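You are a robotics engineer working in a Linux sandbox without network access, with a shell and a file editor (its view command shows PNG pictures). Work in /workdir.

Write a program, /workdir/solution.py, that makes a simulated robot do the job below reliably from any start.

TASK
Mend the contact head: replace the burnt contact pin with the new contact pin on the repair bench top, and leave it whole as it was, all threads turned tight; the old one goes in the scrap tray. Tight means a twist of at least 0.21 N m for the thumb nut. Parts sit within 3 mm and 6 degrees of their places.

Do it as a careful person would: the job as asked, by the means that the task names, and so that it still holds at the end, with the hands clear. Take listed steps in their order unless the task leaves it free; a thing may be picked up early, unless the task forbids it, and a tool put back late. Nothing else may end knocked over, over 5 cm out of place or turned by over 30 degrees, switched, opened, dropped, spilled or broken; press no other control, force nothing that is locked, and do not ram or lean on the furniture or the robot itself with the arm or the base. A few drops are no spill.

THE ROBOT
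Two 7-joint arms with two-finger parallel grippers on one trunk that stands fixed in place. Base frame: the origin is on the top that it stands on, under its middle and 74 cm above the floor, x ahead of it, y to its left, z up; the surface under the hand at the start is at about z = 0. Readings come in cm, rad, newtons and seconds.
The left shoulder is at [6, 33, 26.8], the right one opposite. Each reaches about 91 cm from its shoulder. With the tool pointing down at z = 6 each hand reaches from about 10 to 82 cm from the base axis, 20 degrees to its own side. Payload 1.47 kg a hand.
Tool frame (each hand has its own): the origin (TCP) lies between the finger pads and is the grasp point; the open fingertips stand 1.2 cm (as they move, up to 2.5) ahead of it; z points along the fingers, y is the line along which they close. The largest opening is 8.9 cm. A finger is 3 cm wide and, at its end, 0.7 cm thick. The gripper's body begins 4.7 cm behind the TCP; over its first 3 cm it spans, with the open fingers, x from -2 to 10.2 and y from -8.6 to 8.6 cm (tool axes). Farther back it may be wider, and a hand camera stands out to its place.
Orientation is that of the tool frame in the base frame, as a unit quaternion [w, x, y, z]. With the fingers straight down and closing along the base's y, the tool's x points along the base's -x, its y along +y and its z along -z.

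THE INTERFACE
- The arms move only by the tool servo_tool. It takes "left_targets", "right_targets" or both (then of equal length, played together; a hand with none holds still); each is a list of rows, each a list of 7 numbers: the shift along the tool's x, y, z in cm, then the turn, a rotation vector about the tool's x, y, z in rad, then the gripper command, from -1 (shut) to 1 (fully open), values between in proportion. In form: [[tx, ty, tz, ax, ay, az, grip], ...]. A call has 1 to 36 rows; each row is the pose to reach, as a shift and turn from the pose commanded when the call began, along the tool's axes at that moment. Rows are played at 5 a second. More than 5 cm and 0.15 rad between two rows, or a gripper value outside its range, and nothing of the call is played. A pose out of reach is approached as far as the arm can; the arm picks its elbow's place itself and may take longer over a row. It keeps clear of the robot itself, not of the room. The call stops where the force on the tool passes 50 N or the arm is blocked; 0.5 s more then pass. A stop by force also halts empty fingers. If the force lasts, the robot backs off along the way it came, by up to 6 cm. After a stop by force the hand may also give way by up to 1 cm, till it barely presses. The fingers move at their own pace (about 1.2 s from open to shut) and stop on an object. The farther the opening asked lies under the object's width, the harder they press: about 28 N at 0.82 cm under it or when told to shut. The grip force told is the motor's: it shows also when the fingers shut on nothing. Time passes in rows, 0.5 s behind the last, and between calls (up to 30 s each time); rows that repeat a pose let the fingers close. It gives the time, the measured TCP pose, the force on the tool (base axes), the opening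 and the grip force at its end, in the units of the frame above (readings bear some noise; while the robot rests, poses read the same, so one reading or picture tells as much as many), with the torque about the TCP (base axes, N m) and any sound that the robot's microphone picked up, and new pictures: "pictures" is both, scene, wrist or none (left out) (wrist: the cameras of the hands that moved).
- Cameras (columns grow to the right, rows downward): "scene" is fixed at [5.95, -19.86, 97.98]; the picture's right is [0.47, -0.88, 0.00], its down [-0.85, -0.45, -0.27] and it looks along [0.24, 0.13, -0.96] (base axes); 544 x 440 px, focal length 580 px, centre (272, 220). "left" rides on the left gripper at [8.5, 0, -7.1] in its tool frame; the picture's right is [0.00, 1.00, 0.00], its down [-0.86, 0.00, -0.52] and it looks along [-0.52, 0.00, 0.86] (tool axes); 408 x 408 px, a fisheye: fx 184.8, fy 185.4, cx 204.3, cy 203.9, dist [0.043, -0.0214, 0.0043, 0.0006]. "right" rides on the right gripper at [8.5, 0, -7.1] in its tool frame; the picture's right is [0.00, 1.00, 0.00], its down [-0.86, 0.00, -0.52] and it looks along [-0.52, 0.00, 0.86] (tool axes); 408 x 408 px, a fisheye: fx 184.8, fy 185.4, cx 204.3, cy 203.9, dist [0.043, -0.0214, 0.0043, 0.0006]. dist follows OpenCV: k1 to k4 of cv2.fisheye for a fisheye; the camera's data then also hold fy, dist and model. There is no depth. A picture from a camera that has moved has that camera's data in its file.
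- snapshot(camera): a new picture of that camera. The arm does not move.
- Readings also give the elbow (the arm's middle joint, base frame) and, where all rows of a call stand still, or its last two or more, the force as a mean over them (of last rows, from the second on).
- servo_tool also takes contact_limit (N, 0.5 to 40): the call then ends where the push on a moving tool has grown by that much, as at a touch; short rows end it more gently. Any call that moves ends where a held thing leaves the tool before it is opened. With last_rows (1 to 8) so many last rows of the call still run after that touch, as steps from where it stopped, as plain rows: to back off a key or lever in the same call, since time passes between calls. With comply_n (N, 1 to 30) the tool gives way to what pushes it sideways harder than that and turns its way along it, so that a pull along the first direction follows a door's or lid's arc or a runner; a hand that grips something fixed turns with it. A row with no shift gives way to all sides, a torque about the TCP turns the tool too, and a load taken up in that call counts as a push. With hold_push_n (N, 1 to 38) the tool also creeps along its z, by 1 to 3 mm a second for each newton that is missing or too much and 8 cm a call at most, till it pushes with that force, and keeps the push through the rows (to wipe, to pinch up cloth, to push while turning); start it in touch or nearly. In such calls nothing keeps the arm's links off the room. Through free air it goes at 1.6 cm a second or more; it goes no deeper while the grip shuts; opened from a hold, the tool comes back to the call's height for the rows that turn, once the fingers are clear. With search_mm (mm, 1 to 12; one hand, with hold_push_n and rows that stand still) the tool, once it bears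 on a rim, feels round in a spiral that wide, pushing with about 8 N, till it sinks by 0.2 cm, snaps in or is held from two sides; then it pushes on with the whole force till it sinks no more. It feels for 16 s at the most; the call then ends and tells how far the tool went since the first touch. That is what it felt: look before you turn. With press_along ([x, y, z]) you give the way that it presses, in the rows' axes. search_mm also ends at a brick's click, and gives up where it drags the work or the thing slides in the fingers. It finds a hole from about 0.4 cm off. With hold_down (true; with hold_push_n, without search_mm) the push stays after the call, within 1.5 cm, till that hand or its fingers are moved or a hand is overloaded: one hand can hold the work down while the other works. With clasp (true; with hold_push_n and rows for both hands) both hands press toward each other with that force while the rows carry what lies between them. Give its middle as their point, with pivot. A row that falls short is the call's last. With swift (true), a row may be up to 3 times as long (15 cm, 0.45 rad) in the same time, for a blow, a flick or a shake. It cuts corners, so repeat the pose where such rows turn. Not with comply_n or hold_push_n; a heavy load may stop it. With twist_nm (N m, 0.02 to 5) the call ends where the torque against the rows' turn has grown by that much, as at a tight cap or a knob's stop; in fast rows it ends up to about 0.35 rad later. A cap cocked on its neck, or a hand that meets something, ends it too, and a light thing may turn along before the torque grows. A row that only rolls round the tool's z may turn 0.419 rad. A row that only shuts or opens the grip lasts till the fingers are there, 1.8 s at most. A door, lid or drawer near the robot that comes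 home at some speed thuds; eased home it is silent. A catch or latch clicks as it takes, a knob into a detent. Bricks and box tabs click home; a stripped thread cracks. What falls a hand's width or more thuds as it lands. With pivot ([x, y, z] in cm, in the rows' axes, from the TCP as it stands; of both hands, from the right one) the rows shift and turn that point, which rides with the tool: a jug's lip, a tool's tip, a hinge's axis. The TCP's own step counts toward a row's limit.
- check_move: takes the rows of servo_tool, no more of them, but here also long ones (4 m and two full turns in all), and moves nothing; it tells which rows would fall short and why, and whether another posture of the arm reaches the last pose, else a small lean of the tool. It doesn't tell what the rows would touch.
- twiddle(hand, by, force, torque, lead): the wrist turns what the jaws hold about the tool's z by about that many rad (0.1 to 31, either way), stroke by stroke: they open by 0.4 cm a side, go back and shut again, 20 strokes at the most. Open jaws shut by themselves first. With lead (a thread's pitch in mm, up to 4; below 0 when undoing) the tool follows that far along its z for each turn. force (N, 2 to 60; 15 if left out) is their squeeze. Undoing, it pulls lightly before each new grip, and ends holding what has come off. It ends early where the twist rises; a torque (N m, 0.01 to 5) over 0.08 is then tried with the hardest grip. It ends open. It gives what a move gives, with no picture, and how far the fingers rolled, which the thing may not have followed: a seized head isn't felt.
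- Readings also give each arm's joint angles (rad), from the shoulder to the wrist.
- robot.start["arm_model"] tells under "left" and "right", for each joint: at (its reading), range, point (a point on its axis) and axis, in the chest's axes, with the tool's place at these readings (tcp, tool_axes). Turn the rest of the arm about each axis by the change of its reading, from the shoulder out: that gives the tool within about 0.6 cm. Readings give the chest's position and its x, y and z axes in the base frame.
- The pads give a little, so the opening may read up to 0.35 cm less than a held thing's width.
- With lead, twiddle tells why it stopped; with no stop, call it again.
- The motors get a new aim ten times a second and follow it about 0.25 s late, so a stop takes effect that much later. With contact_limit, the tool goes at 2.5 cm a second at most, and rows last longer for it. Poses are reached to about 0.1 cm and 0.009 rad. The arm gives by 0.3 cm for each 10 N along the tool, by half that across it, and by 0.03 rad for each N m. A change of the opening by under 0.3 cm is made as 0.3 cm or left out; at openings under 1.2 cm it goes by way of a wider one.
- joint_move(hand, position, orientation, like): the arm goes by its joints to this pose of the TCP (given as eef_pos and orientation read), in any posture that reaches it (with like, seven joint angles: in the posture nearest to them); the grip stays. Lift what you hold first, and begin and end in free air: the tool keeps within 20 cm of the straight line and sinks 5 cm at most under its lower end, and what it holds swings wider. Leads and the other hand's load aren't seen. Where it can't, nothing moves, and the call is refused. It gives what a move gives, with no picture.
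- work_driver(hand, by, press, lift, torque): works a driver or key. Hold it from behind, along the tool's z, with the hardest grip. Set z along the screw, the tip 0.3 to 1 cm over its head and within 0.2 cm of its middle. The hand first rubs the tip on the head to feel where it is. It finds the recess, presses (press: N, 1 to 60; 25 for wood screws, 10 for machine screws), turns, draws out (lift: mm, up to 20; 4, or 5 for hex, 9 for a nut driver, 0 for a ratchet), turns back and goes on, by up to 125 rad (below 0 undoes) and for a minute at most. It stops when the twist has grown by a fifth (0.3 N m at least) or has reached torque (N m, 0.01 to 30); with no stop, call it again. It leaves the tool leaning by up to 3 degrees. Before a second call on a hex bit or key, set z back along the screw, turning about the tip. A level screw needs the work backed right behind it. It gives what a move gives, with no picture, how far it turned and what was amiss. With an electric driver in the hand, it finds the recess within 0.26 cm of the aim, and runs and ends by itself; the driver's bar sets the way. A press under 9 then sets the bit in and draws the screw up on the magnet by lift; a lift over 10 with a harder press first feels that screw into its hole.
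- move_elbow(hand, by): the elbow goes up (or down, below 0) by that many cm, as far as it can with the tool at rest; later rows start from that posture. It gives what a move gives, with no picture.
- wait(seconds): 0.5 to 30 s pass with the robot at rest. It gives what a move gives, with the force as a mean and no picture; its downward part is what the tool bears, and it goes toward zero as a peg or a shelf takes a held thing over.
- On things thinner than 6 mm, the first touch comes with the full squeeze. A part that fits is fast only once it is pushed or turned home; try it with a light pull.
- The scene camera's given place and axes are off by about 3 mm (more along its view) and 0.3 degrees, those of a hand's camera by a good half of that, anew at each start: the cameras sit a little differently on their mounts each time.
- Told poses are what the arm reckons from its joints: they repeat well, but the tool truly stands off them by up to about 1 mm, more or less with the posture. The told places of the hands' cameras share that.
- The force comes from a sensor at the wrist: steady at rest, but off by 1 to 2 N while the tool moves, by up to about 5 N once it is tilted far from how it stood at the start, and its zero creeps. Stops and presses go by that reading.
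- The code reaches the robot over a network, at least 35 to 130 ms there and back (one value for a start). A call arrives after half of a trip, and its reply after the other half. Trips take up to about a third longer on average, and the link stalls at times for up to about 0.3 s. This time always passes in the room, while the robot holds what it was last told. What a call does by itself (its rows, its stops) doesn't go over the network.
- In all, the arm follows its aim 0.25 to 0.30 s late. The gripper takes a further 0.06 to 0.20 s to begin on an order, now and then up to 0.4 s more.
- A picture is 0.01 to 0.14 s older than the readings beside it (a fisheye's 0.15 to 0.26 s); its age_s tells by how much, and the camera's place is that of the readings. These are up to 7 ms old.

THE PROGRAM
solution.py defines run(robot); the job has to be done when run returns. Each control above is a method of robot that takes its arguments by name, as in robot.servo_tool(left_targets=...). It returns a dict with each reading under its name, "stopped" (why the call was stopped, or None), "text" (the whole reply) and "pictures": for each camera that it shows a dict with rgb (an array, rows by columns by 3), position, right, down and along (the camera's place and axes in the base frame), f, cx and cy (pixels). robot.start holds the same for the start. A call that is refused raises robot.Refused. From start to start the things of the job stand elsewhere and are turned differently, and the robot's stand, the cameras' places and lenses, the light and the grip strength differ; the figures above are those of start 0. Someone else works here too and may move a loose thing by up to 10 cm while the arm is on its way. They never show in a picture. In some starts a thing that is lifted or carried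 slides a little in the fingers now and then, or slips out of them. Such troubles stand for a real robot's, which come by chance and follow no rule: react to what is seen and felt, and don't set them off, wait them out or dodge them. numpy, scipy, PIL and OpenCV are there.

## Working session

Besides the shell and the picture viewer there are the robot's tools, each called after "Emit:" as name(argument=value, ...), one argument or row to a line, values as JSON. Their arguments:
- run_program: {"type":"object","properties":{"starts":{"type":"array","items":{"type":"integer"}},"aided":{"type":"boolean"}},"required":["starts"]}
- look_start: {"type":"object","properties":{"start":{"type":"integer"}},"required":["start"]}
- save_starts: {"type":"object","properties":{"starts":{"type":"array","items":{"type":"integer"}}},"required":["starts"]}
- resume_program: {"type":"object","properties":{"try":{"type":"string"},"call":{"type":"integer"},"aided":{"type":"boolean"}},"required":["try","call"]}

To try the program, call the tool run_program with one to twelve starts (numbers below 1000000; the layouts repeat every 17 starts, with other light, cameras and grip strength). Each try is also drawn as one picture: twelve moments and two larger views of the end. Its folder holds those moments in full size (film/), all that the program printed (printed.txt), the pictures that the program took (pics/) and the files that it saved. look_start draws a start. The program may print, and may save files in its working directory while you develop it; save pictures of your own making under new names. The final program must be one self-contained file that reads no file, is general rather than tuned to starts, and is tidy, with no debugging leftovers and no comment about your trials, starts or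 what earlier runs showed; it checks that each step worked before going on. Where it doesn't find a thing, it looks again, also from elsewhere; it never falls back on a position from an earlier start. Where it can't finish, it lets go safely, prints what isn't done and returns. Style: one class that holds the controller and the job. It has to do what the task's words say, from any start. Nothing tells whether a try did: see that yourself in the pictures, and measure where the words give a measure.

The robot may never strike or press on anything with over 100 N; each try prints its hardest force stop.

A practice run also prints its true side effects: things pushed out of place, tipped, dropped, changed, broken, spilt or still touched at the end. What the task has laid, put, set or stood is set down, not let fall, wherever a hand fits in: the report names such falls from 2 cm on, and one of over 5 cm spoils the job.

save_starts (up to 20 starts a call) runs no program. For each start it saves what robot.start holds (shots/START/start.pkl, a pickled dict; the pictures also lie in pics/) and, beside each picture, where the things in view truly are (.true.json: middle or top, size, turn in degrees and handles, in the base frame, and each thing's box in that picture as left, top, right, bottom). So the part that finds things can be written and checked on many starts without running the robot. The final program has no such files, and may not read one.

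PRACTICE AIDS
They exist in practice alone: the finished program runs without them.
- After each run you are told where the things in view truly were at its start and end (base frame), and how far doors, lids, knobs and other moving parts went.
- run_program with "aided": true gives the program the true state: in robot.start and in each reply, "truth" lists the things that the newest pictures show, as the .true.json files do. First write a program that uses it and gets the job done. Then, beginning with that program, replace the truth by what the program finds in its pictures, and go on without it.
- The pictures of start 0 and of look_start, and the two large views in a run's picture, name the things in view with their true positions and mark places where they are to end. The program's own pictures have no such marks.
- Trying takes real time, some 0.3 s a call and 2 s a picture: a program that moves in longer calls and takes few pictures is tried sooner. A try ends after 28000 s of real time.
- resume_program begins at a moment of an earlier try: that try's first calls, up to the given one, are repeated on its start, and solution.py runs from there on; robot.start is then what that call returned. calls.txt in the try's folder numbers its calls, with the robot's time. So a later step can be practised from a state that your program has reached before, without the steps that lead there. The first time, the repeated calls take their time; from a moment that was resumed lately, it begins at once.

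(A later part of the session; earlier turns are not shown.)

Emit:
run_program(
  starts=[103,120,114,115,116,117,118,119,126,128,129,130],
  aided=true,
)

```text
start 103: the program ran to its end; ended at 813 s after 490 calls; force stops 0; side effects: none; picture: runs/031_start103/film.png
truly, at the start (base frame, cm): contact pin middle [24.0, -15.8, 6.3], turned -45.0 degrees; contact pin middle [26.0, -17.8, 6.3], turned -45.0 degrees; contact pin middle [45.1, -17.3, 3.1], turned -164.0 degrees; guide bar middle [26.0, -17.8, 6.1], turned -45.0 degrees; clamp bar middle [26.0, -17.8, 7.0], turned -45.0 degrees; thumb nut middle [20.6, -12.4, 8.1], turned -45.0 degrees; thumb nut middle [31.4, -23.2, 8.1], turned -45.0 degrees; burnt contact pin middle [28.0, -19.8, 6.3], turned -45.0 degrees; scrap tray top [19.0, 4.8, 0.4], turned -45.0 degrees; leaflet middle [44.3, 6.0, 13.3], turned -50.0 degrees; contact head body middle [26.0, -17.8, 4.6], turned -45.0 degrees; scrap tray middle [19.0, 4.8, 1.3], turned -45.0 degrees
truly, at the end (base frame, cm): contact pin middle [24.0, -15.8, 6.3], turned -45.0 degrees; contact pin middle [26.0, -17.8, 6.3], turned -45.0 degrees; contact pin middle [28.0, -19.8, 6.3], turned 151.0 degrees; guide bar middle [26.0, -17.8, 6.1], turned -45.0 degrees; clamp bar middle [26.0, -17.9, 7.0], turned -45.0 degrees; thumb nut middle [20.7, -12.5, 8.1], turned 100.0 degrees; thumb nut middle [31.4, -23.2, 8.1], turned 34.0 degrees; burnt contact pin middle [18.9, 4.8, 3.5], turned 0.0 degrees; scrap tray top [19.0, 4.8, 0.4], turned -45.0 degrees; contact head body middle [26.0, -17.8, 4.6], turned -45.0 degrees; scrap tray middle [19.0, 4.8, 1.3], turned -45.0 degrees; leaflet middle [44.3, 6.0, 13.3], turned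 -50.0 degrees
the contact head is mended
calls 490 checks 71 pics 64 clock 813.2 real 1361

start 120: the simulator could not run this start; take another

start 114: the program ran to its end; ended at 779 s after 465 calls; force stops 0; side effects: none; picture: runs/031_start114/film.png
truly, at the start (base frame, cm): contact pin middle [24.0, -15.8, 6.3], turned -45.0 degrees; contact pin middle [26.0, -17.8, 6.3], turned -45.0 degrees; contact pin middle [38.8, -24.2, 3.1], turned 22.0 degrees; guide bar middle [26.0, -17.8, 6.1], turned -45.0 degrees; clamp bar middle [26.0, -17.8, 7.0], turned -45.0 degrees; thumb nut middle [20.6, -12.4, 8.1], turned -45.0 degrees; thumb nut middle [31.4, -23.2, 8.1], turned -45.0 degrees; burnt contact pin middle [28.0, -19.8, 6.3], turned -45.0 degrees; scrap tray top [19.0, 4.8, 0.4], turned -45.0 degrees; leaflet middle [46.7, 0.9, 13.3], turned -46.0 degrees; contact head body middle [26.0, -17.8, 4.6], turned -45.0 degrees; scrap tray middle [19.0, 4.8, 1.3], turned -45.0 degrees
truly, at the end (base frame, cm): contact pin middle [24.1, -15.8, 6.3], turned -45.0 degrees; contact pin middle [26.0, -17.8, 6.3], turned -45.0 degrees; contact pin middle [28.0, -19.8, 6.3], turned 23.0 degrees; guide bar middle [26.0, -17.8, 6.1], turned -45.0 degrees; clamp bar middle [26.1, -17.8, 7.0], turned -45.0 degrees; thumb nut middle [20.7, -12.4, 8.1], turned -128.0 degrees; thumb nut middle [31.4, -23.2, 8.1], turned 0.0 degrees; burnt contact pin middle [18.8, 4.9, 3.5], turned 0.0 degrees; scrap tray top [19.0, 4.8, 0.4], turned -45.0 degrees; contact head body middle [26.0, -17.8, 4.6], turned -45.0 degrees; leaflet middle [46.7, 0.9, 13.3], turned -46.0 degrees; scrap tray middle [19.0, 4.8, 1.3], turned -45.0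 degrees
the contact head is mended
calls 465 checks 71 pics 58 clock 778.5 real 1244

start 115: the program ran to its end; ended at 786 s after 466 calls; force stops 0; side effects: none; picture: runs/031_start115/film.png
truly, at the start (base frame, cm): contact pin middle [20.8, 16.8, 6.3], turned -90.0 degrees; contact pin middle [20.8, 14.0, 6.3], turned -90.0 degrees; contact pin middle [23.6, -9.3, 3.1], turned -167.0 degrees; guide bar middle [20.8, 14.0, 6.1], turned -90.0 degrees; clamp bar middle [20.8, 14.0, 7.0], turned -90.0 degrees; thumb nut middle [20.8, 21.6, 8.1], turned -90.0 degrees; thumb nut middle [20.8, 6.4, 8.1], turned -90.0 degrees; burnt contact pin middle [20.8, 11.2, 6.3], turned -90.0 degrees; scrap tray top [31.8, 35.0, 0.4], turned -90.0 degrees; leaflet middle [55.3, 19.9, 13.3], turned -95.0 degrees; contact head body middle [20.8, 14.0, 4.6], turned -90.0 degrees; scrap tray middle [31.8, 35.0, 1.3], turned -90.0 degrees
truly, at the end (base frame, cm): contact pin middle [20.9, 16.8, 6.3], turned -90.0 degrees; contact pin middle [20.9, 14.0, 6.3], turned -90.0 degrees; contact pin middle [20.8, 11.2, 6.3], turned -167.0 degrees; guide bar middle [20.9, 14.0, 6.1], turned -90.0 degrees; clamp bar middle [20.9, 14.1, 7.0], turned -90.0 degrees; thumb nut middle [20.8, 21.6, 8.1], turned 4.0 degrees; thumb nut middle [20.8, 6.4, 8.1], turned -26.0 degrees; burnt contact pin middle [31.9, 34.9, 3.5], turned -22.0 degrees; scrap tray top [31.8, 35.0, 0.4], turned -90.0 degrees; contact head body middle [20.8, 14.0, 4.6], turned -90.0 degrees; scrap tray middle [31.8, 35.0, 1.3], turned -90.0 degrees; leaflet middle [55.3, 19.9, 13.3], turned -95.0 degrees
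the contact head is mended
calls 466 checks 70 pics 58 clock 785.9 real 1260

start 116: the program ran to its end; ended at 869 s after 524 calls; force stops 0; side effects: none; picture: runs/031_start116/film.png
truly, at the start (base frame, cm): contact pin middle [24.0, -15.8, 6.3], turned -45.0 degrees; contact pin middle [26.0, -17.8, 6.3], turned -45.0 degrees; contact pin middle [35.2, -8.6, 3.1], turned 141.0 degrees; guide bar middle [26.0, -17.8, 6.1], turned -45.0 degrees; clamp bar middle [26.0, -17.8, 7.0], turned -45.0 degrees; thumb nut middle [20.6, -12.4, 8.1], turned -45.0 degrees; thumb nut middle [31.4, -23.2, 8.1], turned -45.0 degrees; burnt contact pin middle [28.0, -19.8, 6.3], turned -45.0 degrees; scrap tray top [19.0, 4.8, 0.4], turned -45.0 degrees; leaflet middle [56.8, 1.0, 13.3], turned -48.0 degrees; contact head body middle [26.0, -17.8, 4.6], turned -45.0 degrees; scrap tray middle [19.0, 4.8, 1.3], turned -45.0 degrees
truly, at the end (base frame, cm): contact pin middle [23.9, -15.7, 6.3], turned -45.0 degrees; contact pin middle [25.9, -17.7, 6.3], turned -45.0 degrees; contact pin middle [27.9, -19.7, 6.3], turned 121.0 degrees; guide bar middle [25.9, -17.7, 6.1], turned -45.0 degrees; clamp bar middle [25.9, -17.6, 7.0], turned -45.0 degrees; thumb nut middle [20.5, -12.3, 8.1], turned 25.0 degrees; thumb nut middle [31.2, -23.0, 8.1], turned -20.0 degrees; burnt contact pin middle [19.2, 4.9, 3.5], turned 0.0 degrees; scrap tray top [19.0, 4.8, 0.4], turned -45.0 degrees; contact head body middle [25.9, -17.7, 4.6], turned -45.0 degrees; scrap tray middle [19.0, 4.8, 1.3], turned -45.0 degrees; leaflet middle [56.8, 1.0, 13.3], turned -48.0 degrees
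the clamp bar slipped out of the fingers; trying again
the contact head is mended
calls 524 checks 81 pics 65 clock 869.2 real 1500

start 117: the program ran to its end; ended at 801 s after 515 calls; force stops 0; side effects: none; picture: runs/031_start117/film.png
truly, at the start (base frame, cm): contact pin middle [20.8, -3.2, 6.3], turned -90.0 degrees; contact pin middle [20.8, -6.0, 6.3], turned -90.0 degrees; contact pin middle [10.7, -13.5, 3.1], turned -143.0 degrees; guide bar middle [20.8, -6.0, 6.1], turned -90.0 degrees; clamp bar middle [20.8, -6.0, 7.0], turned -90.0 degrees; thumb nut middle [20.8, 1.6, 8.1], turned -90.0 degrees; thumb nut middle [20.8, -13.6, 8.1], turned -90.0 degrees; burnt contact pin middle [20.8, -8.8, 6.3], turned -90.0 degrees; scrap tray top [34.1, -12.9, 0.4], turned 91.0 degrees; leaflet middle [54.4, -11.0, 13.3], turned -89.0 degrees; scrap tray middle [34.1, -12.9, 1.3], turned 91.0 degrees; contact head body middle [20.8, -6.0, 4.6], turned -90.0 degrees
truly, at the end (base frame, cm): contact pin middle [20.9, -3.2, 6.3], turned -90.0 degrees; contact pin middle [20.9, -6.0, 6.3], turned -90.0 degrees; contact pin middle [20.9, -8.8, 6.3], turned -165.0 degrees; guide bar middle [20.9, -6.0, 6.1], turned -90.0 degrees; clamp bar middle [20.9, -6.0, 7.0], turned -90.0 degrees; thumb nut middle [20.8, 1.6, 8.1], turned -79.0 degrees; thumb nut middle [20.9, -13.6, 8.1], turned 17.0 degrees; burnt contact pin middle [34.2, -12.8, 3.5], turned -113.0 degrees; scrap tray top [34.1, -12.9, 0.4], turned 91.0 degrees; contact head body middle [20.8, -6.0, 4.6], turned -90.0 degrees; scrap tray middle [34.1, -12.9, 1.3], turned 91.0 degrees; leaflet middle [54.4, -11.0, 13.3], turned -89.0 degrees
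the contact head is mended
calls 515 checks 71 pics 71 clock 801.2 real 1326

start 118: the program ran to its end; ended at 761 s after 465 calls; force stops 0; side effects: none; picture: runs/031_start118/film.png
truly, at the start (base frame, cm): contact pin middle [20.8, -3.2, 6.3], turned -90.0 degrees; contact pin middle [20.8, -6.0, 6.3], turned -90.0 degrees; contact pin middle [27.8, -36.6, 3.1], turned 114.0 degrees; guide bar middle [20.8, -6.0, 6.1], turned -90.0 degrees; clamp bar middle [20.8, -6.0, 7.0], turned -90.0 degrees; thumb nut middle [20.8, 1.6, 8.1], turned -90.0 degrees; thumb nut middle [20.8, -13.6, 8.1], turned -90.0 degrees; burnt contact pin middle [20.8, -8.8, 6.3], turned -90.0 degrees; scrap tray top [36.6, -12.7, 0.4], turned -117.0 degrees; leaflet middle [56.9, -0.7, 13.3], turned -92.0 degrees; scrap tray middle [36.6, -12.7, 1.3], turned -117.0 degrees; contact head body middle [20.8, -6.0, 4.6], turned -90.0 degrees
truly, at the end (base frame, cm): contact pin middle [20.8, -3.2, 6.3], turned -90.0 degrees; contact pin middle [20.8, -6.0, 6.3], turned -90.0 degrees; contact pin middle [20.7, -8.8, 6.3], turned 114.0 degrees; guide bar middle [20.8, -6.0, 6.1], turned -90.0 degrees; clamp bar middle [20.8, -6.0, 7.0], turned -90.0 degrees; thumb nut middle [20.8, 1.6, 8.1], turned 1.0 degrees; thumb nut middle [20.7, -13.6, 8.1], turned 24.0 degrees; burnt contact pin middle [36.6, -12.6, 3.5], turned -113.0 degrees; scrap tray top [36.6, -12.7, 0.4], turned -117.0 degrees; contact head body middle [20.7, -6.0, 4.6], turned -90.0 degrees; scrap tray middle [36.6, -12.7, 1.3], turned -117.0 degrees; leaflet middle [56.9, -0.7, 13.3], turned -92.0 degrees
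the contact head is mended
calls 465 checks 71 pics 57 clock 760.9 real 1226

start 119: the program ran to its end; ended at 809 s after 474 calls; force stops 0; side effects: none; picture: runs/031_start119/film.png
truly, at the start (base frame, cm): contact pin middle [24.0, -15.8, 6.3], turned -45.0 degrees; contact pin middle [26.0, -17.8, 6.3], turned -45.0 degrees; contact pin middle [45.5, -11.5, 3.1], turned -67.0 degrees; guide bar middle [26.0, -17.8, 6.1], turned -45.0 degrees; clamp bar middle [26.0, -17.8, 7.0], turned -45.0 degrees; thumb nut middle [20.6, -12.4, 8.1], turned -45.0 degrees; thumb nut middle [31.4, -23.2, 8.1], turned -45.0 degrees; burnt contact pin middle [28.0, -19.8, 6.3], turned -45.0 degrees; scrap tray top [19.0, 4.8, 0.4], turned -45.0 degrees; leaflet middle [55.3, 3.8, 13.3], turned -49.0 degrees; contact head body middle [26.0, -17.8, 4.6], turned -45.0 degrees; scrap tray middle [19.0, 4.8, 1.3], turned -45.0 degrees
truly, at the end (base frame, cm): contact pin middle [23.8, -16.0, 6.3], turned -46.0 degrees; contact pin middle [25.8, -18.0, 6.3], turned -46.0 degrees; contact pin middle [27.7, -20.0, 6.3], turned -67.0 degrees; guide bar middle [25.8, -18.0, 6.1], turned -45.0 degrees; clamp bar middle [25.8, -18.0, 7.0], turned -46.0 degrees; thumb nut middle [20.4, -12.6, 8.1], turned 31.0 degrees; thumb nut middle [31.1, -23.5, 8.1], turned 27.0 degrees; burnt contact pin middle [18.8, 4.8, 3.5], turned 0.0 degrees; scrap tray top [19.0, 4.8, 0.4], turned -45.0 degrees; contact head body middle [25.8, -18.0, 4.6], turned -46.0 degrees; scrap tray middle [19.0, 4.8, 1.3], turned -45.0 degrees; leaflet middle [55.3, 3.8, 13.3], turned -49.0 degrees
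the contact head is mended
calls 474 checks 71 pics 59 clock 808.9 real 1350

start 126: the simulator could not run this start; take another

start 128: the program ran to its end; ended at 806 s after 486 calls; force stops 0; side effects: none; picture: runs/031_start128/film.png
truly, at the start (base frame, cm): contact pin middle [24.0, -15.8, 6.3], turned -45.0 degrees; contact pin middle [26.0, -17.8, 6.3], turned -45.0 degrees; contact pin middle [38.7, -12.2, 3.1], turned -84.0 degrees; guide bar middle [26.0, -17.8, 6.1], turned -45.0 degrees; clamp bar middle [26.0, -17.8, 7.0], turned -45.0 degrees; thumb nut middle [20.6, -12.4, 8.1], turned -45.0 degrees; thumb nut middle [31.4, -23.2, 8.1], turned -45.0 degrees; burnt contact pin middle [28.0, -19.8, 6.3], turned -45.0 degrees; scrap tray top [19.0, 4.8, 0.4], turned -45.0 degrees; leaflet middle [50.1, 2.4, 13.3], turned -47.0 degrees; contact head body middle [26.0, -17.8, 4.6], turned -45.0 degrees; scrap tray middle [19.0, 4.8, 1.3], turned -45.0 degrees
truly, at the end (base frame, cm): contact pin middle [24.0, -16.0, 6.3], turned -45.0 degrees; contact pin middle [26.0, -18.0, 6.3], turned -45.0 degrees; contact pin middle [27.9, -19.9, 6.3], turned -85.0 degrees; guide bar middle [26.0, -18.0, 6.1], turned -45.0 degrees; clamp bar middle [26.0, -18.0, 7.0], turned -45.0 degrees; thumb nut middle [20.6, -12.6, 8.1], turned -12.0 degrees; thumb nut middle [31.3, -23.4, 8.1], turned 12.0 degrees; burnt contact pin middle [18.9, 4.8, 3.5], turned 0.0 degrees; scrap tray top [19.0, 4.8, 0.4], turned -45.0 degrees; contact head body middle [26.0, -18.0, 4.6], turned -45.0 degrees; scrap tray middle [19.0, 4.8, 1.3], turned -45.0 degrees; leaflet middle [50.1, 2.4, 13.3], turned -47.0 degrees
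the contact head is mended
calls 486 checks 71 pics 62 clock 806.4 real 1391

start 129: the program ran to its end; ended at 787 s after 493 calls; force stops 0; side effects: none; picture: runs/031_start129/film.png
truly, at the start (base frame, cm): contact pin middle [24.0, -15.8, 6.3], turned -45.0 degrees; contact pin middle [26.0, -17.8, 6.3], turned -45.0 degrees; contact pin middle [38.2, -14.9, 3.1], turned -25.0 degrees; guide bar middle [26.0, -17.8, 6.1], turned -45.0 degrees; clamp bar middle [26.0, -17.8, 7.0], turned -45.0 degrees; thumb nut middle [20.6, -12.4, 8.1], turned -45.0 degrees; thumb nut middle [31.4, -23.2, 8.1], turned -45.0 degrees; burnt contact pin middle [28.0, -19.8, 6.3], turned -45.0 degrees; scrap tray top [19.0, 4.8, 0.4], turned -45.0 degrees; leaflet middle [56.7, 2.1, 13.3], turned -44.0 degrees; contact head body middle [26.0, -17.8, 4.6], turned -45.0 degrees; scrap tray middle [19.0, 4.8, 1.3], turned -45.0 degrees
truly, at the end (base frame, cm): contact pin middle [23.7, -15.9, 6.3], turned -45.0 degrees; contact pin middle [25.7, -17.8, 6.3], turned -46.0 degrees; contact pin middle [27.6, -19.8, 6.3], turned -27.0 degrees; guide bar middle [25.7, -17.8, 6.1], turned -45.0 degrees; clamp bar middle [25.7, -17.8, 7.0], turned -45.0 degrees; thumb nut middle [20.3, -12.5, 8.1], turned 29.0 degrees; thumb nut middle [31.0, -23.2, 8.1], turned 37.0 degrees; burnt contact pin middle [18.9, 4.8, 3.5], turned 1.0 degrees; scrap tray top [19.0, 4.8, 0.4], turned -45.0 degrees; contact head body middle [25.7, -17.8, 4.6], turned -45.0 degrees; scrap tray middle [19.0, 4.8, 1.3], turned -45.0 degrees; leaflet middle [56.7, 2.1, 13.3], turned -44.0 degrees
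the contact head is mended
calls 493 checks 72 pics 64 clock 787.4 real 1317

start 130: the program ran to its end; ended at 814 s after 498 calls; force stops 0; side effects: none; picture: runs/031_start130/film.png
truly, at the start (base frame, cm): contact pin middle [17.0, -8.8, 6.3], turned -45.0 degrees; contact pin middle [18.9, -10.8, 6.3], turned -45.0 degrees; contact pin middle [29.2, -25.2, 3.1], turned -7.0 degrees; guide bar middle [18.9, -10.8, 6.1], turned -45.0 degrees; clamp bar middle [18.9, -10.8, 7.0], turned -45.0 degrees; thumb nut middle [13.6, -5.4, 8.1], turned -45.0 degrees; thumb nut middle [24.3, -16.1, 8.1], turned -45.0 degrees; burnt contact pin middle [20.9, -12.7, 6.3], turned -45.0 degrees; scrap tray top [11.9, 11.9, 0.4], turned -45.0 degrees; leaflet middle [43.6, 0.0, 13.3], turned -31.0 degrees; contact head body middle [18.9, -10.8, 4.6], turned -45.0 degrees; scrap tray middle [11.9, 11.9, 1.3], turned -45.0 degrees
truly, at the end (base frame, cm): contact pin middle [17.0, -8.6, 6.3], turned -45.0 degrees; contact pin middle [18.9, -10.6, 6.3], turned -45.0 degrees; contact pin middle [20.9, -12.6, 6.3], turned 23.0 degrees; guide bar middle [18.9, -10.6, 6.1], turned -45.0 degrees; clamp bar middle [19.0, -10.6, 7.0], turned -45.0 degrees; thumb nut middle [13.6, -5.3, 8.1], turned 48.0 degrees; thumb nut middle [24.3, -16.0, 8.1], turned 114.0 degrees; burnt contact pin middle [11.9, 12.0, 3.5], turned -23.0 degrees; scrap tray top [11.9, 11.9, 0.4], turned -45.0 degrees; contact head body middle [18.9, -10.6, 4.6], turned -45.0 degrees; leaflet middle [43.6, 0.0, 13.3], turned -31.0 degrees; scrap tray middle [11.9, 11.9, 1.3], turned -45.0 degrees
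the contact head is mended
calls 498 checks 71 pics 66 clock 814.4 real 1383
```

```bash
cd /workdir; ls; ls runs | tail -30; cat build.sh; wc -l src/*.py; diff -r src dev/src_031 && echo same
```

```text
__pycache__
build.sh
dev
pics
runs
shots
solution.py
src
start0
029_start15
029_start2
029_start28
029_start4
029_start6
029_start7
029_start8
029_start9
030_start102
030_start103
030_start104
030_start105
030_start106
030_start107
030_start108
030_start109
030_start110
030_start111
030_start112
030_start113
031_start103
031_start114
031_start115
031_start116
031_start117
031_start118
031_start119
031_start128
031_start129
031_start130
#!/bin/sh
# ./build.sh final | ./build.sh ["(steps, count, salt, (min_cm, max_cm))"]
cd /workdir
if [ "$1" = final ]; then cat src/*.py > solution.py; else cat src/*.py dev/tail.py | sed "s/__DROPS__/${1:-None}/" > solution.py; fi
python3 -m py_compile solution.py && wc -l solution.py
  250 src/a_head.py
  204 src/b_vision.py
  171 src/c_search.py
  290 src/d_motion.py
  174 src/e_find.py
  332 src/f_handle.py
  160 src/g_job.py
 1581 total
same
```

```bash
cd /workdir; cat src/a_head.py src/b_vision.py
```

```text
"""Replace the burnt pin of the contact head. Lengths are in cm, angles in rad, forces in N."""
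import heapq
from itertools import product
from types import SimpleNamespace

import cv2
import numpy as np
from scipy.ndimage import map_coordinates
from scipy.spatial.transform import Rotation

UP = np.array([0.0, 0.0, 1.0])
SHOULDERS = {"left": np.array([6.0, 33.0]), "right": np.array([6.0, -33.0])}
FULL_GAP = 8.88
FINGERTIP = 2.46  # how far nearly shut fingers reach past the TCP
PAD = 1.5  # half the width of a finger
LEAN_RANGE = (-0.6, 1.16)  # how far the camera's side of the hand can be lowered and raised close to the bench
SLANT = 0.49  # the lean of a grip from which a lying part can be turned upright
WRIST_RANGE = 2.7  # greatest angle between the hand's heading and the arm's direction
CELL = 0.3  # grid of the maps that pictures are laid onto

# The head, in its own frame: x along the bars, z up from the bench.
PLATE_Z, DISC_Z, TOP_Z = 1.63, 5.0, 9.4
STUD_X, STUD_TOP = 7.6, 9.2
SOCKET_X = (-2.8, 0.0, 2.8)
PITCH, THREAD_TURNS = 0.125, 6.0
TRAY_FLOOR = 0.4
CLUTTER_Z = 2.4  # about how high the small things are that have no part in the job
CARRY_Z = 12.0  # the lowest point of the hand or its load travels this high
LOOK_Z = 17.0  # for close looks
SURVEY_Z = 32.0  # above everything that stands on the bench
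TWIST = 0.27  # N m, well over the 0.21 that counts as tight
# Where a part is tried, off the place where its seat is seen, till it goes in.
PROBES = ((0, 0), (0, 0), (0.12, 0), (-0.12, 0), (0, 0.08), (0, -0.08), (0.24, 0), (-0.24, 0), (0.36, 0), (-0.36, 0))

# The ways in which parts come to rest: a tilt, how far they can rock from it on an edge, and a roll.
NUT_RESTS = ((0.0, 0.7, 0.0), (np.pi / 2, 0.0, 0.0), (np.pi, 0.7, 0.0))
BAR_RESTS = ((0.0, 0.8, 0.0), (0.0, 0.8, np.pi / 2))
PIN_RESTS = ((0.0, 0.0, 0.0), (1.645, 0.8, 0.0))
# The jaws take a part by its width, at a level over its foot, and reach down by the depth from there.
# It can sink in them by the slide and still be held. It shows as the material.
PARTS = {name: SimpleNamespace(width=width, level=level, depth=depth, slide=slide, material=material, rests=rests)
         for name, width, level, depth, slide, material, rests in (
             ("nut", 3.0, 0.74, 0.72, 0.7, "dark", NUT_RESTS),
             ("clamp bar", 2.6, 0.4, 0.4, 0.7, "steel", BAR_RESTS),
             ("guide bar", 3.4, 0.5, 0.5, 0.7, "lime", BAR_RESTS),
             ("new pin", 1.2, 4.5, 1.35, 2.45, "gold", PIN_RESTS),
             ("burnt pin", 1.2, 4.5, 1.35, 2.45, "burnt", PIN_RESTS))}

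# Weights on bench-relative RGB under which a surface is brighter than what lies beside it.
CONTRAST = {
    "light": (0.4, 0.3, 0.3),
    "dark": (-0.4, -0.4, -0.3),
    "green": (-0.6, 2.4, -2.0),
    "gold": (1.3, 0.3, -1.8),
    "red": (1.0, -0.6, -0.5),
}


def wrap(angle):
    return (angle + np.pi) % (2 * np.pi) - np.pi


def unit(vectors):
    return vectors / np.maximum(np.linalg.norm(vectors, axis=-1, keepdims=True), 1e-9)


def ramp(value, low, high):
    return np.clip((value - low) / (high - low), 0, 1)


def direction(angle):
    return np.array([np.cos(angle), np.sin(angle)])


def frame(x=0.0, y=0.0, z=0.0, rx=0.0, ry=0.0, yaw=0.0):
    """A 4 x 4 pose from a shift and a rotation vector."""
    pose = np.eye(4)
    pose[:3, :3] = Rotation.from_rotvec([rx, ry, yaw]).as_matrix()
    pose[:3, 3] = x, y, z
    return pose


def hand_pose(xy, z, heading, lean=0.0):
    """A tool pose with the fingers down and the camera's side toward the heading, raised by the lean."""
    return frame(xy[0], xy[1], z, yaw=heading) @ frame(ry=-lean) @ frame(rx=np.pi)


def raised(pose, by):
    return frame(z=by) @ pose


def at_height(pose, z):
    return raised(pose, z - pose[2, 3])


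def grounded(pose):
    return frame(*pose[:2, 3], yaw=yaw_of(pose))


def stands(pose):
    """Whether a pose is about upright and on the bench."""
    return pose[2, 2] > 0.985 and abs(pose[2, 3]) < 0.3


def placed(pose, points):
    return np.asarray(points) @ pose[:3, :3].T + pose[:3, 3]


def yaw_of(pose):
    return np.arctan2(pose[1, 0], pose[0, 0])


def lean_of(pose):
    return np.arcsin(np.clip(pose[2, 0], -1, 1))


def release_lean(grip):
    """The hand's lean that brings a part, held as the grip says, nearest to upright."""
    return np.clip(np.arctan2(grip[0, 2], -grip[2, 2]), *LEAN_RANGE)


def topples(name, grip):
    """Whether a pin, held as the grip says, cannot be leaned upright enough to stand."""
    return "pin" in name and (hand_pose((0, 0), 0, 0, release_lean(grip)) @ grip)[2, 2] < 0.988


def is_round(name):
    return name == "nut" or "pin" in name


def apart(pose, other):
    """The distance and the angle between two poses."""
    step = np.linalg.inv(pose) @ other
    return np.linalg.norm(step[:3, 3]), np.arccos(np.clip((np.trace(step) - 2) / 2, -1, 1))


def solid(colour, size, z0, z1, at=(0.0, 0.0), shows="outline"):
    """An upright cylinder (size: radius) or box (size: two half lengths) with points along its edges.

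    shows tells which edges a picture can be trusted for: the whole "outline", its upper part (the "skyline"),
    the top "rim", the rim of a "hole", or "nothing" for a solid that only hides others.
    """
    if np.isscalar(size):
        count = int(np.clip(size * 20, 12, 96))
        sides = direction(np.arange(count) * 2 * np.pi / count).T
        reach = np.full(count, size)
        rim, rim_sides = sides * size, sides
        corners = unit(sides + np.roll(sides, -1, 0)) * size
    else:
        sides = np.array([[1.0, 0], [0, 1], [-1, 0], [0, -1]])
        reach = np.tile(size, 2)
        corners = (sides + np.roll(sides, -1, 0)) * size
        counts = [max(2, int(size[(k + 1) % 2] * 5)) for k in range(4)]
        rim = np.vstack([np.linspace(corners[k - 1], corners[k], n + 2)[1:-1] for k, n in enumerate(counts)])
        rim_sides = np.repeat(sides, counts, 0)

    def lifted(flat, z=0.0):
        return np.c_[flat, np.full(len(flat), z)]

    ups = np.tile(UP, (len(rim), 1))
    edges = [(lifted(rim + at, z1), lifted(rim_sides), ups)]
    if shows in ("outline", "hole"):
        edges.append((lifted(rim + at, z0), lifted(rim_sides), -ups))
    if shows == "outline":
        for z in np.linspace(z0, z1, int((z1 - z0) / 0.25) + 2)[1:-1]:
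            edges.append((lifted(corners + at, z), lifted(sides), lifted(np.roll(sides, -1, 0))))
    points, faces_a, faces_b = (np.vstack(column) for column in zip(*edges))
    return SimpleNamespace(colour=colour, shows=shows, points=points, faces_a=faces_a, faces_b=faces_b,
                           normals=np.vstack([lifted(sides), UP, -UP]), offsets=np.r_[reach + sides @ at, z1, -z0])


def bar(colour, half_width, thickness, stud_hole, pin_hole):
    holes = [(stud_hole, x) for x in (-STUD_X, STUD_X)] + [(pin_hole, x) for x in SOCKET_X]
    return [solid(colour, (9.2, half_width), 0, thickness)] + [
        solid(None, radius, 0, thickness, (x, 0), "hole") for radius, x in holes]


def pin(colour):
    return [solid("gold", 0.42, 0, 1.75), solid("gold", 0.87, 1.75, 2.3), solid("gold", 0.6, 2.3, 3.7),
            solid(colour, 0.6, 3.7, 5.5), solid(colour, 0.47, 5.5, 5.9), solid(colour, 0.26, 5.9, 6.08)]


def patch(material, z, weight, band, half=(0.0, 0.0), x=0.0):
    """A level area that should (or, with a weight below zero, should not) look like a material.

    It is made of the points whose distance from a rectangle round (x, 0) lies within band.
    """
    return SimpleNamespace(material=material, z=z, weight=weight, band=band, half=half, x=x)


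# Things as the cameras see them.
SHAPES = {
    "head": [solid("green", (10.0, 6.5), 0, PLATE_Z, shows="skyline"),
             solid("light", 5.6, PLATE_Z, DISC_Z, shows="rim"),
             solid(None, (9.5, 2.1), DISC_Z, TOP_Z, shows="nothing")]
    + [solid(None, 1.0, PLATE_Z, DISC_Z, (x, 0), "nothing") for x in (-STUD_X, STUD_X)]
    + [solid("dark", 0.173, PLATE_Z, PLATE_Z + 0.54, at, "hole") for at in product((-8.5, 8.5), (-5.0, 5.0))],
    "nut": [solid("dark", 1.5, 0.56, 1.47), solid("dark", 0.9, 0, 0.56), solid("dark", 0.455, 0, 1.47, shows="hole")],
    "clamp bar": bar(None, 1.3, 0.8, 0.47, 0.745),
    "guide bar": bar("green", 1.7, 1.0, 0.44, 0.65),
    "sound pin": pin("gold"),
    "new pin": pin("gold"),
    "burnt pin": pin("dark"),
    "tray": [solid("red", (6.4, 4.9), 1.2, 2.5)],
}
# Things as they stand in the way, and points on their outsides.
BODIES = {name: [body for body in shape if body.shows != "hole"] for name, shape in SHAPES.items()}
BODIES["head"] = SHAPES["head"][:2] + [solid(None, radius, PLATE_Z, top, (x, 0)) for x in (-STUD_X, STUD_X)
                                       for radius, top in ((1.0, 5.6), (0.4, STUD_TOP))]
BODIES["tray"] = [solid(None, (6.5, 5.0), 0, TRAY_FLOOR)] + [
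    solid(None, size, 0, 2.5, side * np.array(at)) for side in (-1, 1)
    for size, at in (((0.25, 5.0), (6.25, 0)), ((6.5, 0.25), (0, 4.75)))]
OUTLINES = {name: np.vstack([body.points[::3] for body in bodies]) for name, bodies in BODIES.items()}
# Things as they are searched for.
PATCHES = {
    "head": [patch("green", PLATE_Z, 0.35, (0.01, 1.3), (8.5, 5.0)), patch("bench", 1.0, 0.2, (0.8, 2.5), (10.0, 6.5)),
             patch("light", DISC_Z, 0.45, (2.5, 5.2)), patch("light", DISC_Z, -0.3, (6.3, 7.5)),
             patch("gold", 8.0, 0.3, (0, 0.6), (2.8, 0.0))],
    "nut": [patch("dark", 1.2, 1.0, (0, 1.3)), patch("dark", 1.2, -1.0, (2.1, 2.8))],
    "clamp bar": [patch("steel", 0.8, 1.2, (0, 0.01), (9.0, 1.1)), patch("steel", 0.8, -1.0, (0.6, 1.6), (9.2, 1.3))],
    "guide bar": [patch("lime", 0.8, 1.3, (0, 0.01), (9.0, 1.5)), patch("lime", 0.8, -1.2, (0.7, 1.7), (9.2, 1.7))],
    "new pin": [patch("gold", 2.0, 0.35, (0, 0.7)), patch("gold", 3.8, 0.35, (0, 0.45)),
                patch("gold", 5.6, 0.3, (0, 0.4)), patch("gold", 8.5, -0.3, (0, 0.4)),
                patch("light", 3.0, -0.7, (1.3, 2.5))],
    "burnt pin": [patch("gold", 2.0, 0.5, (0, 0.7)), patch("dark", 4.8, 0.5, (0, 0.45))],
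    "tray": [patch("red", 1.5, 1.0, (0, 0.01), (6.2, 4.7)), patch("red", 1.5, -1.0, (0.9, 2.0), (6.5, 5.0))],
}


class ContactHeadRepair:
    """Takes the head apart with one arm, swaps the pin and builds the head up again.

    An InterruptedError means that a step has to be begun again, a RuntimeError that the job cannot go on.
    """

    def __init__(self, robot):
        self.robot = robot
        self.reading = robot.start
        self.hand = "right"
        self.aim = self.tool  # the pose last asked for, which later rows count from
        self.gap = FULL_GAP  # the opening last asked for
        self.mount = np.zeros(6)  # how far the hand's camera sits off its told place
        self.tints = {}  # the bench's tint as each camera has seen it from high up
        self.things = []
        self.held = None
        self.mishaps = []  # tool poses that turned out to be no good
        self.head = self.tray = None
        self.bench_map = None
        self.undone = ["the whole job"]

    # ------------------------------------------------------------------ pictures

    def make_view(self, picture, tool=None, gap=None):
        """A picture with its camera, its colours relative to the bench's, and a mask of usable pixels."""
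        view = SimpleNamespace(
            told=(np.array(picture["position"], float),
                  np.array([picture[axis] for axis in ("right", "down", "along")], float)),
            focal=np.array([picture["f"], picture.get("fy", picture["f"])]),
            centre=np.array([picture["cx"], picture["cy"]]),
            dist=picture["dist"] if picture.get("model") == "fisheye" else None, tool=tool)
        self.correct(view, np.zeros(6) if tool is None else self.mount)
        rgb = np.asarray(picture["rgb"], np.float32)
        view.mask = np.ones(rgb.shape[:2], np.uint8)
        if view.dist is not None:
            rows, columns = np.indices(view.mask.shape)
            view.mask[(np.hypot(columns - view.centre[0], rows - view.centre[1]) > 200) | (rows > 312)] = 0
        if tool is not None:
            self.mask_fingers(view, gap)
        smooth = cv2.GaussianBlur(rgb, (0, 0), 1.0) + 2
        bench = self.bench_colour(view, smooth)
        view.image = (rgb + 2) / bench
        view.classes = self.classify(smooth / bench)
        return view

    @staticmethod
    def correct(view, mount):
        """Apply a shift and turn, in the camera's axes, to the told place of a camera."""
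        position, axes = view.told
        view.position = position + mount[:3] @ axes
        view.axes = Rotation.from_rotvec(mount[3:]).as_matrix() @ axes

    @staticmethod
    def project(view, points):
        local = (points - view.position) @ view.axes.T
        if view.dist is None:
            scale = 1 / np.maximum(local[..., 2], 1e-3)
        else:
            radius = np.hypot(local[..., 0], local[..., 1]) + 1e-9
            angle = np.minimum(np.arctan2(radius, local[..., 2]), 1.5)
            scale = angle * np.polyval([*view.dist[::-1], 1], angle ** 2) / radius
        return view.centre + view.focal * local[..., :2] * scale[..., None]

    def mask_fingers(self, view, gap):
        tip = 1.2 + (FINGERTIP - 1.2) * np.sqrt(ramp(gap, FULL_GAP, 3.5))
        for side in (-1, 1):
            for width, front in ((1.0, tip + 0.3), (1.6, tip - 1.4), (3.0, tip - 4.2)):
                corners = [(x, side * y, z) for x in (-1.6, 1.2) for y in (gap / 2 - 0.05, gap / 2 + width)
                           for z in (-4.5, front)]
                pixels = self.project(view, placed(view.tool, corners)).round().astype(np.int32)
                cv2.fillConvexPoly(view.mask, cv2.convexHull(pixels), 0)

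    @staticmethod
    def sample(layer, pixels):
        pixels = np.clip(pixels, -9, 9999).astype(np.float32)
        return cv2.remap(layer, pixels[..., 0], pixels[..., 1], cv2.INTER_LINEAR)

    def bench_colour(self, view, smooth):
        """The bench's colour in a view; its tint is the commonest greenish one in views from high up."""
        spots = np.stack(np.meshgrid(np.arange(0, 60, 0.7), np.arange(-45, 45, 0.7), [0.0]), -1)[:, :, 0]
        pixels = self.project(view, spots)
        colours = np.log(self.sample(smooth, pixels)[self.sample(view.mask, pixels) > 0])
        tints = colours[:, [0, 2]] - colours[:, [1]]
        known = self.tints.setdefault("scene" if view.tool is None else self.hand, [])

        def near(tint, radius):
            distance = np.linalg.norm(tints - tint, axis=1)
            return distance <= max(radius, np.quantile(distance, 0.02))

        if view.position[2] > SURVEY_Z or not known:
            likely = (np.abs(tints.sum(1) + 0.2) < 0.07) & (colours[:, 1] > 3.7)
            tint = np.median(tints[likely] if likely.sum() > 50 else tints, axis=0)
            for radius in (0.05, 0.04, 0.03, 0.03):
                tint = tints[near(tint, radius)].mean(0)
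            known.append(tint)
        tint = np.median(known, axis=0)
        return np.exp(np.median(colours[near(tint, 0.03), 1]) + np.insert(tint, 1, 0)).astype(np.float32)

    @staticmethod
    def classify(relative):
        """How much each pixel looks like each material, from 0 to 1."""
        red, light, blue = np.moveaxis(np.log(relative), -1, 0)
        red, blue = red - light, blue - light
        grey = ramp(red + blue, 0.04, 0.11) * ramp(red, 0.35, 0.2)
        classes = {
            "bench": ramp(np.hypot(red, blue), 0.075, 0.04) * ramp(light, -0.85, -0.65) * ramp(light, 0.55, 0.4),
            "green": ramp(blue, -0.04, -0.1) * ramp(red, 0.05, 0.0),
            "light": ramp(light, 0.0, 0.25) * ramp(red, 0.02, 0.06),
            "steel": (ramp(red, 0.025, 0.055) * ramp(red, 0.25, 0.15)
                      * ramp(blue, -0.1, -0.05) * ramp(light, -0.75, -0.5)),
            "dark": np.maximum(ramp(light, -0.6, -0.85) * ramp(blue, -0.3, -0.15) * ramp(red, 0.5, 0.3),
                               grey * ramp(light, -0.1, -0.28)),
            "gold": (ramp(red - blue, 0.3, 0.65) * ramp(blue, -0.15, -0.35)
                     * ramp(red, 0.03, 0.13) * ramp(red, 0.75, 0.55)),
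            "red": ramp(red, 0.4, 0.7) * ramp(blue, -0.4, -0.2),
        }
        classes["lime"] = classes["green"] * (0.45 + 0.55 * ramp(light - blue, 0.08, 0.25))
        classes["burnt"] = np.maximum(classes["gold"], classes["dark"])
        return {name: layer.astype(np.float32) for name, layer in classes.items()}

    # ------------------------------------------------------------------ fitting shapes to edges

    @staticmethod
    def entry(body, origin, rays):
        """How far along each ray it enters a convex solid; infinite where it misses."""
        slope = rays @ body.normals.T
        crossing = (body.offsets - body.normals @ origin) / np.where(np.abs(slope) < 1e-9, 1e-9, slope)
        near = np.where(slope < -1e-9, crossing, -np.inf).max(1)
        far = np.where(slope >= -1e-9, crossing, np.inf).min(1)
        return np.where(near < far, near, np.inf)

    def visible_edges(self, view, shape, pose):
        """The edge points of a shape that the view shows: place, outward step and colour of each."""
        eye = placed(np.linalg.inv(pose), view.position)
        bodies = [body for body in shape if body.shows != "hole"]
        found = []
        for body in shape:
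            if body.shows == "nothing":
                continue
            sight = body.points - eye
            front_a, front_b = (sight * body.faces_a).sum(1) < 0, (sight * body.faces_b).sum(1) < 0
            shown = front_a != front_b if body.shows in ("outline", "skyline") else front_b
            points, sight = body.points[shown], sight[shown]
            outward = body.faces_a[shown] + (body.faces_b[shown] if body.shows == "outline" else 0)
            along = np.cross(body.faces_a[shown], body.faces_b[shown])
            across = unit(np.cross(along, sight))
            across *= np.sign((across * outward).sum(1))[:, None]
            clear = self.sample(view.mask, self.project(view, placed(pose, np.vstack([points, eye])))[None])[0, :-1] > 0
            for other in bodies:
                if other is not body:
                    depth = self.entry(other, eye, sight + 0.12 * across)
                    merges = other.colour == body.colour and body.shows == "outline"
                    clear &= np.isinf(depth) if merges else depth > 0.97
            found += [(point, step, body.colour) for point, step in zip(points[clear], across[clear])]
        return found

    def match_edges(self, view, shape, pose, reach):
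        """Look up to reach pixels to both sides of each edge point for the edge in the picture."""
        found = self.visible_edges(view, shape, pose)
        points, steps = (np.array([edge[k] for edge in found]).reshape(-1, 3) for k in (0, 1))
        pixels = self.project(view, placed(pose, points))
        normals = unit(self.project(view, placed(pose, points + 0.01 * steps)) - pixels)
        offsets = np.arange(-reach - 1, reach + 1.01, 0.25)
        spots = (pixels[:, None, None] + normals[:, None, None] * offsets[:, None, None]
                 + (normals[:, ::-1] * (1, -1))[:, None, None] * np.array([-0.8, 0, 0.8])[:, None])
        profile = np.stack([map_coordinates(view.image[..., k], (spots[..., 1], spots[..., 0]), order=1).mean(2)
                            for k in range(3)], -1)
        change = profile[:, :-6] - profile[:, 6:]
        weights = np.array([CONTRAST.get(edge[2], (0, 0, 0)) for edge in found]).reshape(-1, 3)
        level = change.mean(2, keepdims=True)
        any_change = np.linalg.norm(level / 1.7 + 2.0 * (change - level), axis=2)
        strength = np.where(weights.any(1)[:, None], np.einsum("nsc,nc->ns", change, weights), any_change)
        offsets = offsets[3:-3]
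        peak = (strength[:, 1:-1] >= strength[:, :-2]) & (strength[:, 1:-1] > strength[:, 2:])
        best = (strength[:, 1:-1] * peak * np.exp(-0.5 * (offsets[1:-1] / reach) ** 2)).argmax(1) + 1
        before, top, after = (strength[np.arange(len(best)), best + k] for k in (-1, 0, 1))
        vertex = 0.5 * (after - before) / np.maximum(2 * top - before - after, 1e-6)
        shift = offsets[best] + 0.25 * np.clip(vertex, -1, 1)
        weight = ramp(top, 0.025, 0.1) * peak[np.arange(len(best)), best - 1]
        return SimpleNamespace(view=view, points=points, normals=normals, weight=weight,
                               pixels=pixels + normals * shift[:, None])

    def fit(self, views, name, pose, slack, reaches=(5, 3, 2, 1.5), mount_slack=(0,) * 6):
        """Move a shape until its edges lie on the pictures' edges.

        slack is how far the pose may be off along and about level axes turned like it, mount_slack the
        same for the camera's mount; zero fixes a value. Returns the pose and the share of edge points that agree.
        """
        spread = np.r_[slack, mount_slack]
        free = np.flatnonzero(spread)
        values = np.r_[np.zeros(6), self.mount]
        calibrating = any(mount_slack)
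        level = frame(*pose[:3, 3], yaw=yaw_of(pose))
        tilt = np.linalg.inv(level) @ pose

        def posed(trial):
            return level @ frame(*trial[:6]) @ tilt

        def errors(matches, trial):
            if calibrating:
                for view in views:
                    self.correct(view, trial[6:])
            moved = posed(trial)
            return np.concatenate([((self.project(m.view, placed(moved, m.points)) - m.pixels) * m.normals).sum(1)
                                   for m in matches])

        for reach in reaches:
            matches = [self.match_edges(view, SHAPES[name], posed(values), reach) for view in views]
            trust = np.concatenate([match.weight for match in matches])
            if len(trust) < 8:
                return pose, 0.0
            error = errors(matches, values)
            slopes = np.stack([(errors(matches, values + 1e-4 * np.eye(12)[k]) - error) / 1e-4 for k in free], 1)
            step = np.zeros(len(free))
            for scale in np.geomspace(reach, max(0.3, reach / 5), 6):
                weighted = slopes.T * trust / (1 + ((error + slopes @ step) / scale) ** 2) / 0.5
                step = -np.linalg.solve(weighted @ slopes + np.diag(spread[free] ** -2.0),
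                                        weighted @ error + values[free] / spread[free] ** 2)
            values[free] += step
            error = errors(matches, values)
        if calibrating:
            self.mount = values[6:]
        tolerance = 0.8 if self.mount.any() else 1.8
        return posed(values), float(np.mean((np.abs(error) < tolerance) * (trust > 0.25)))
```

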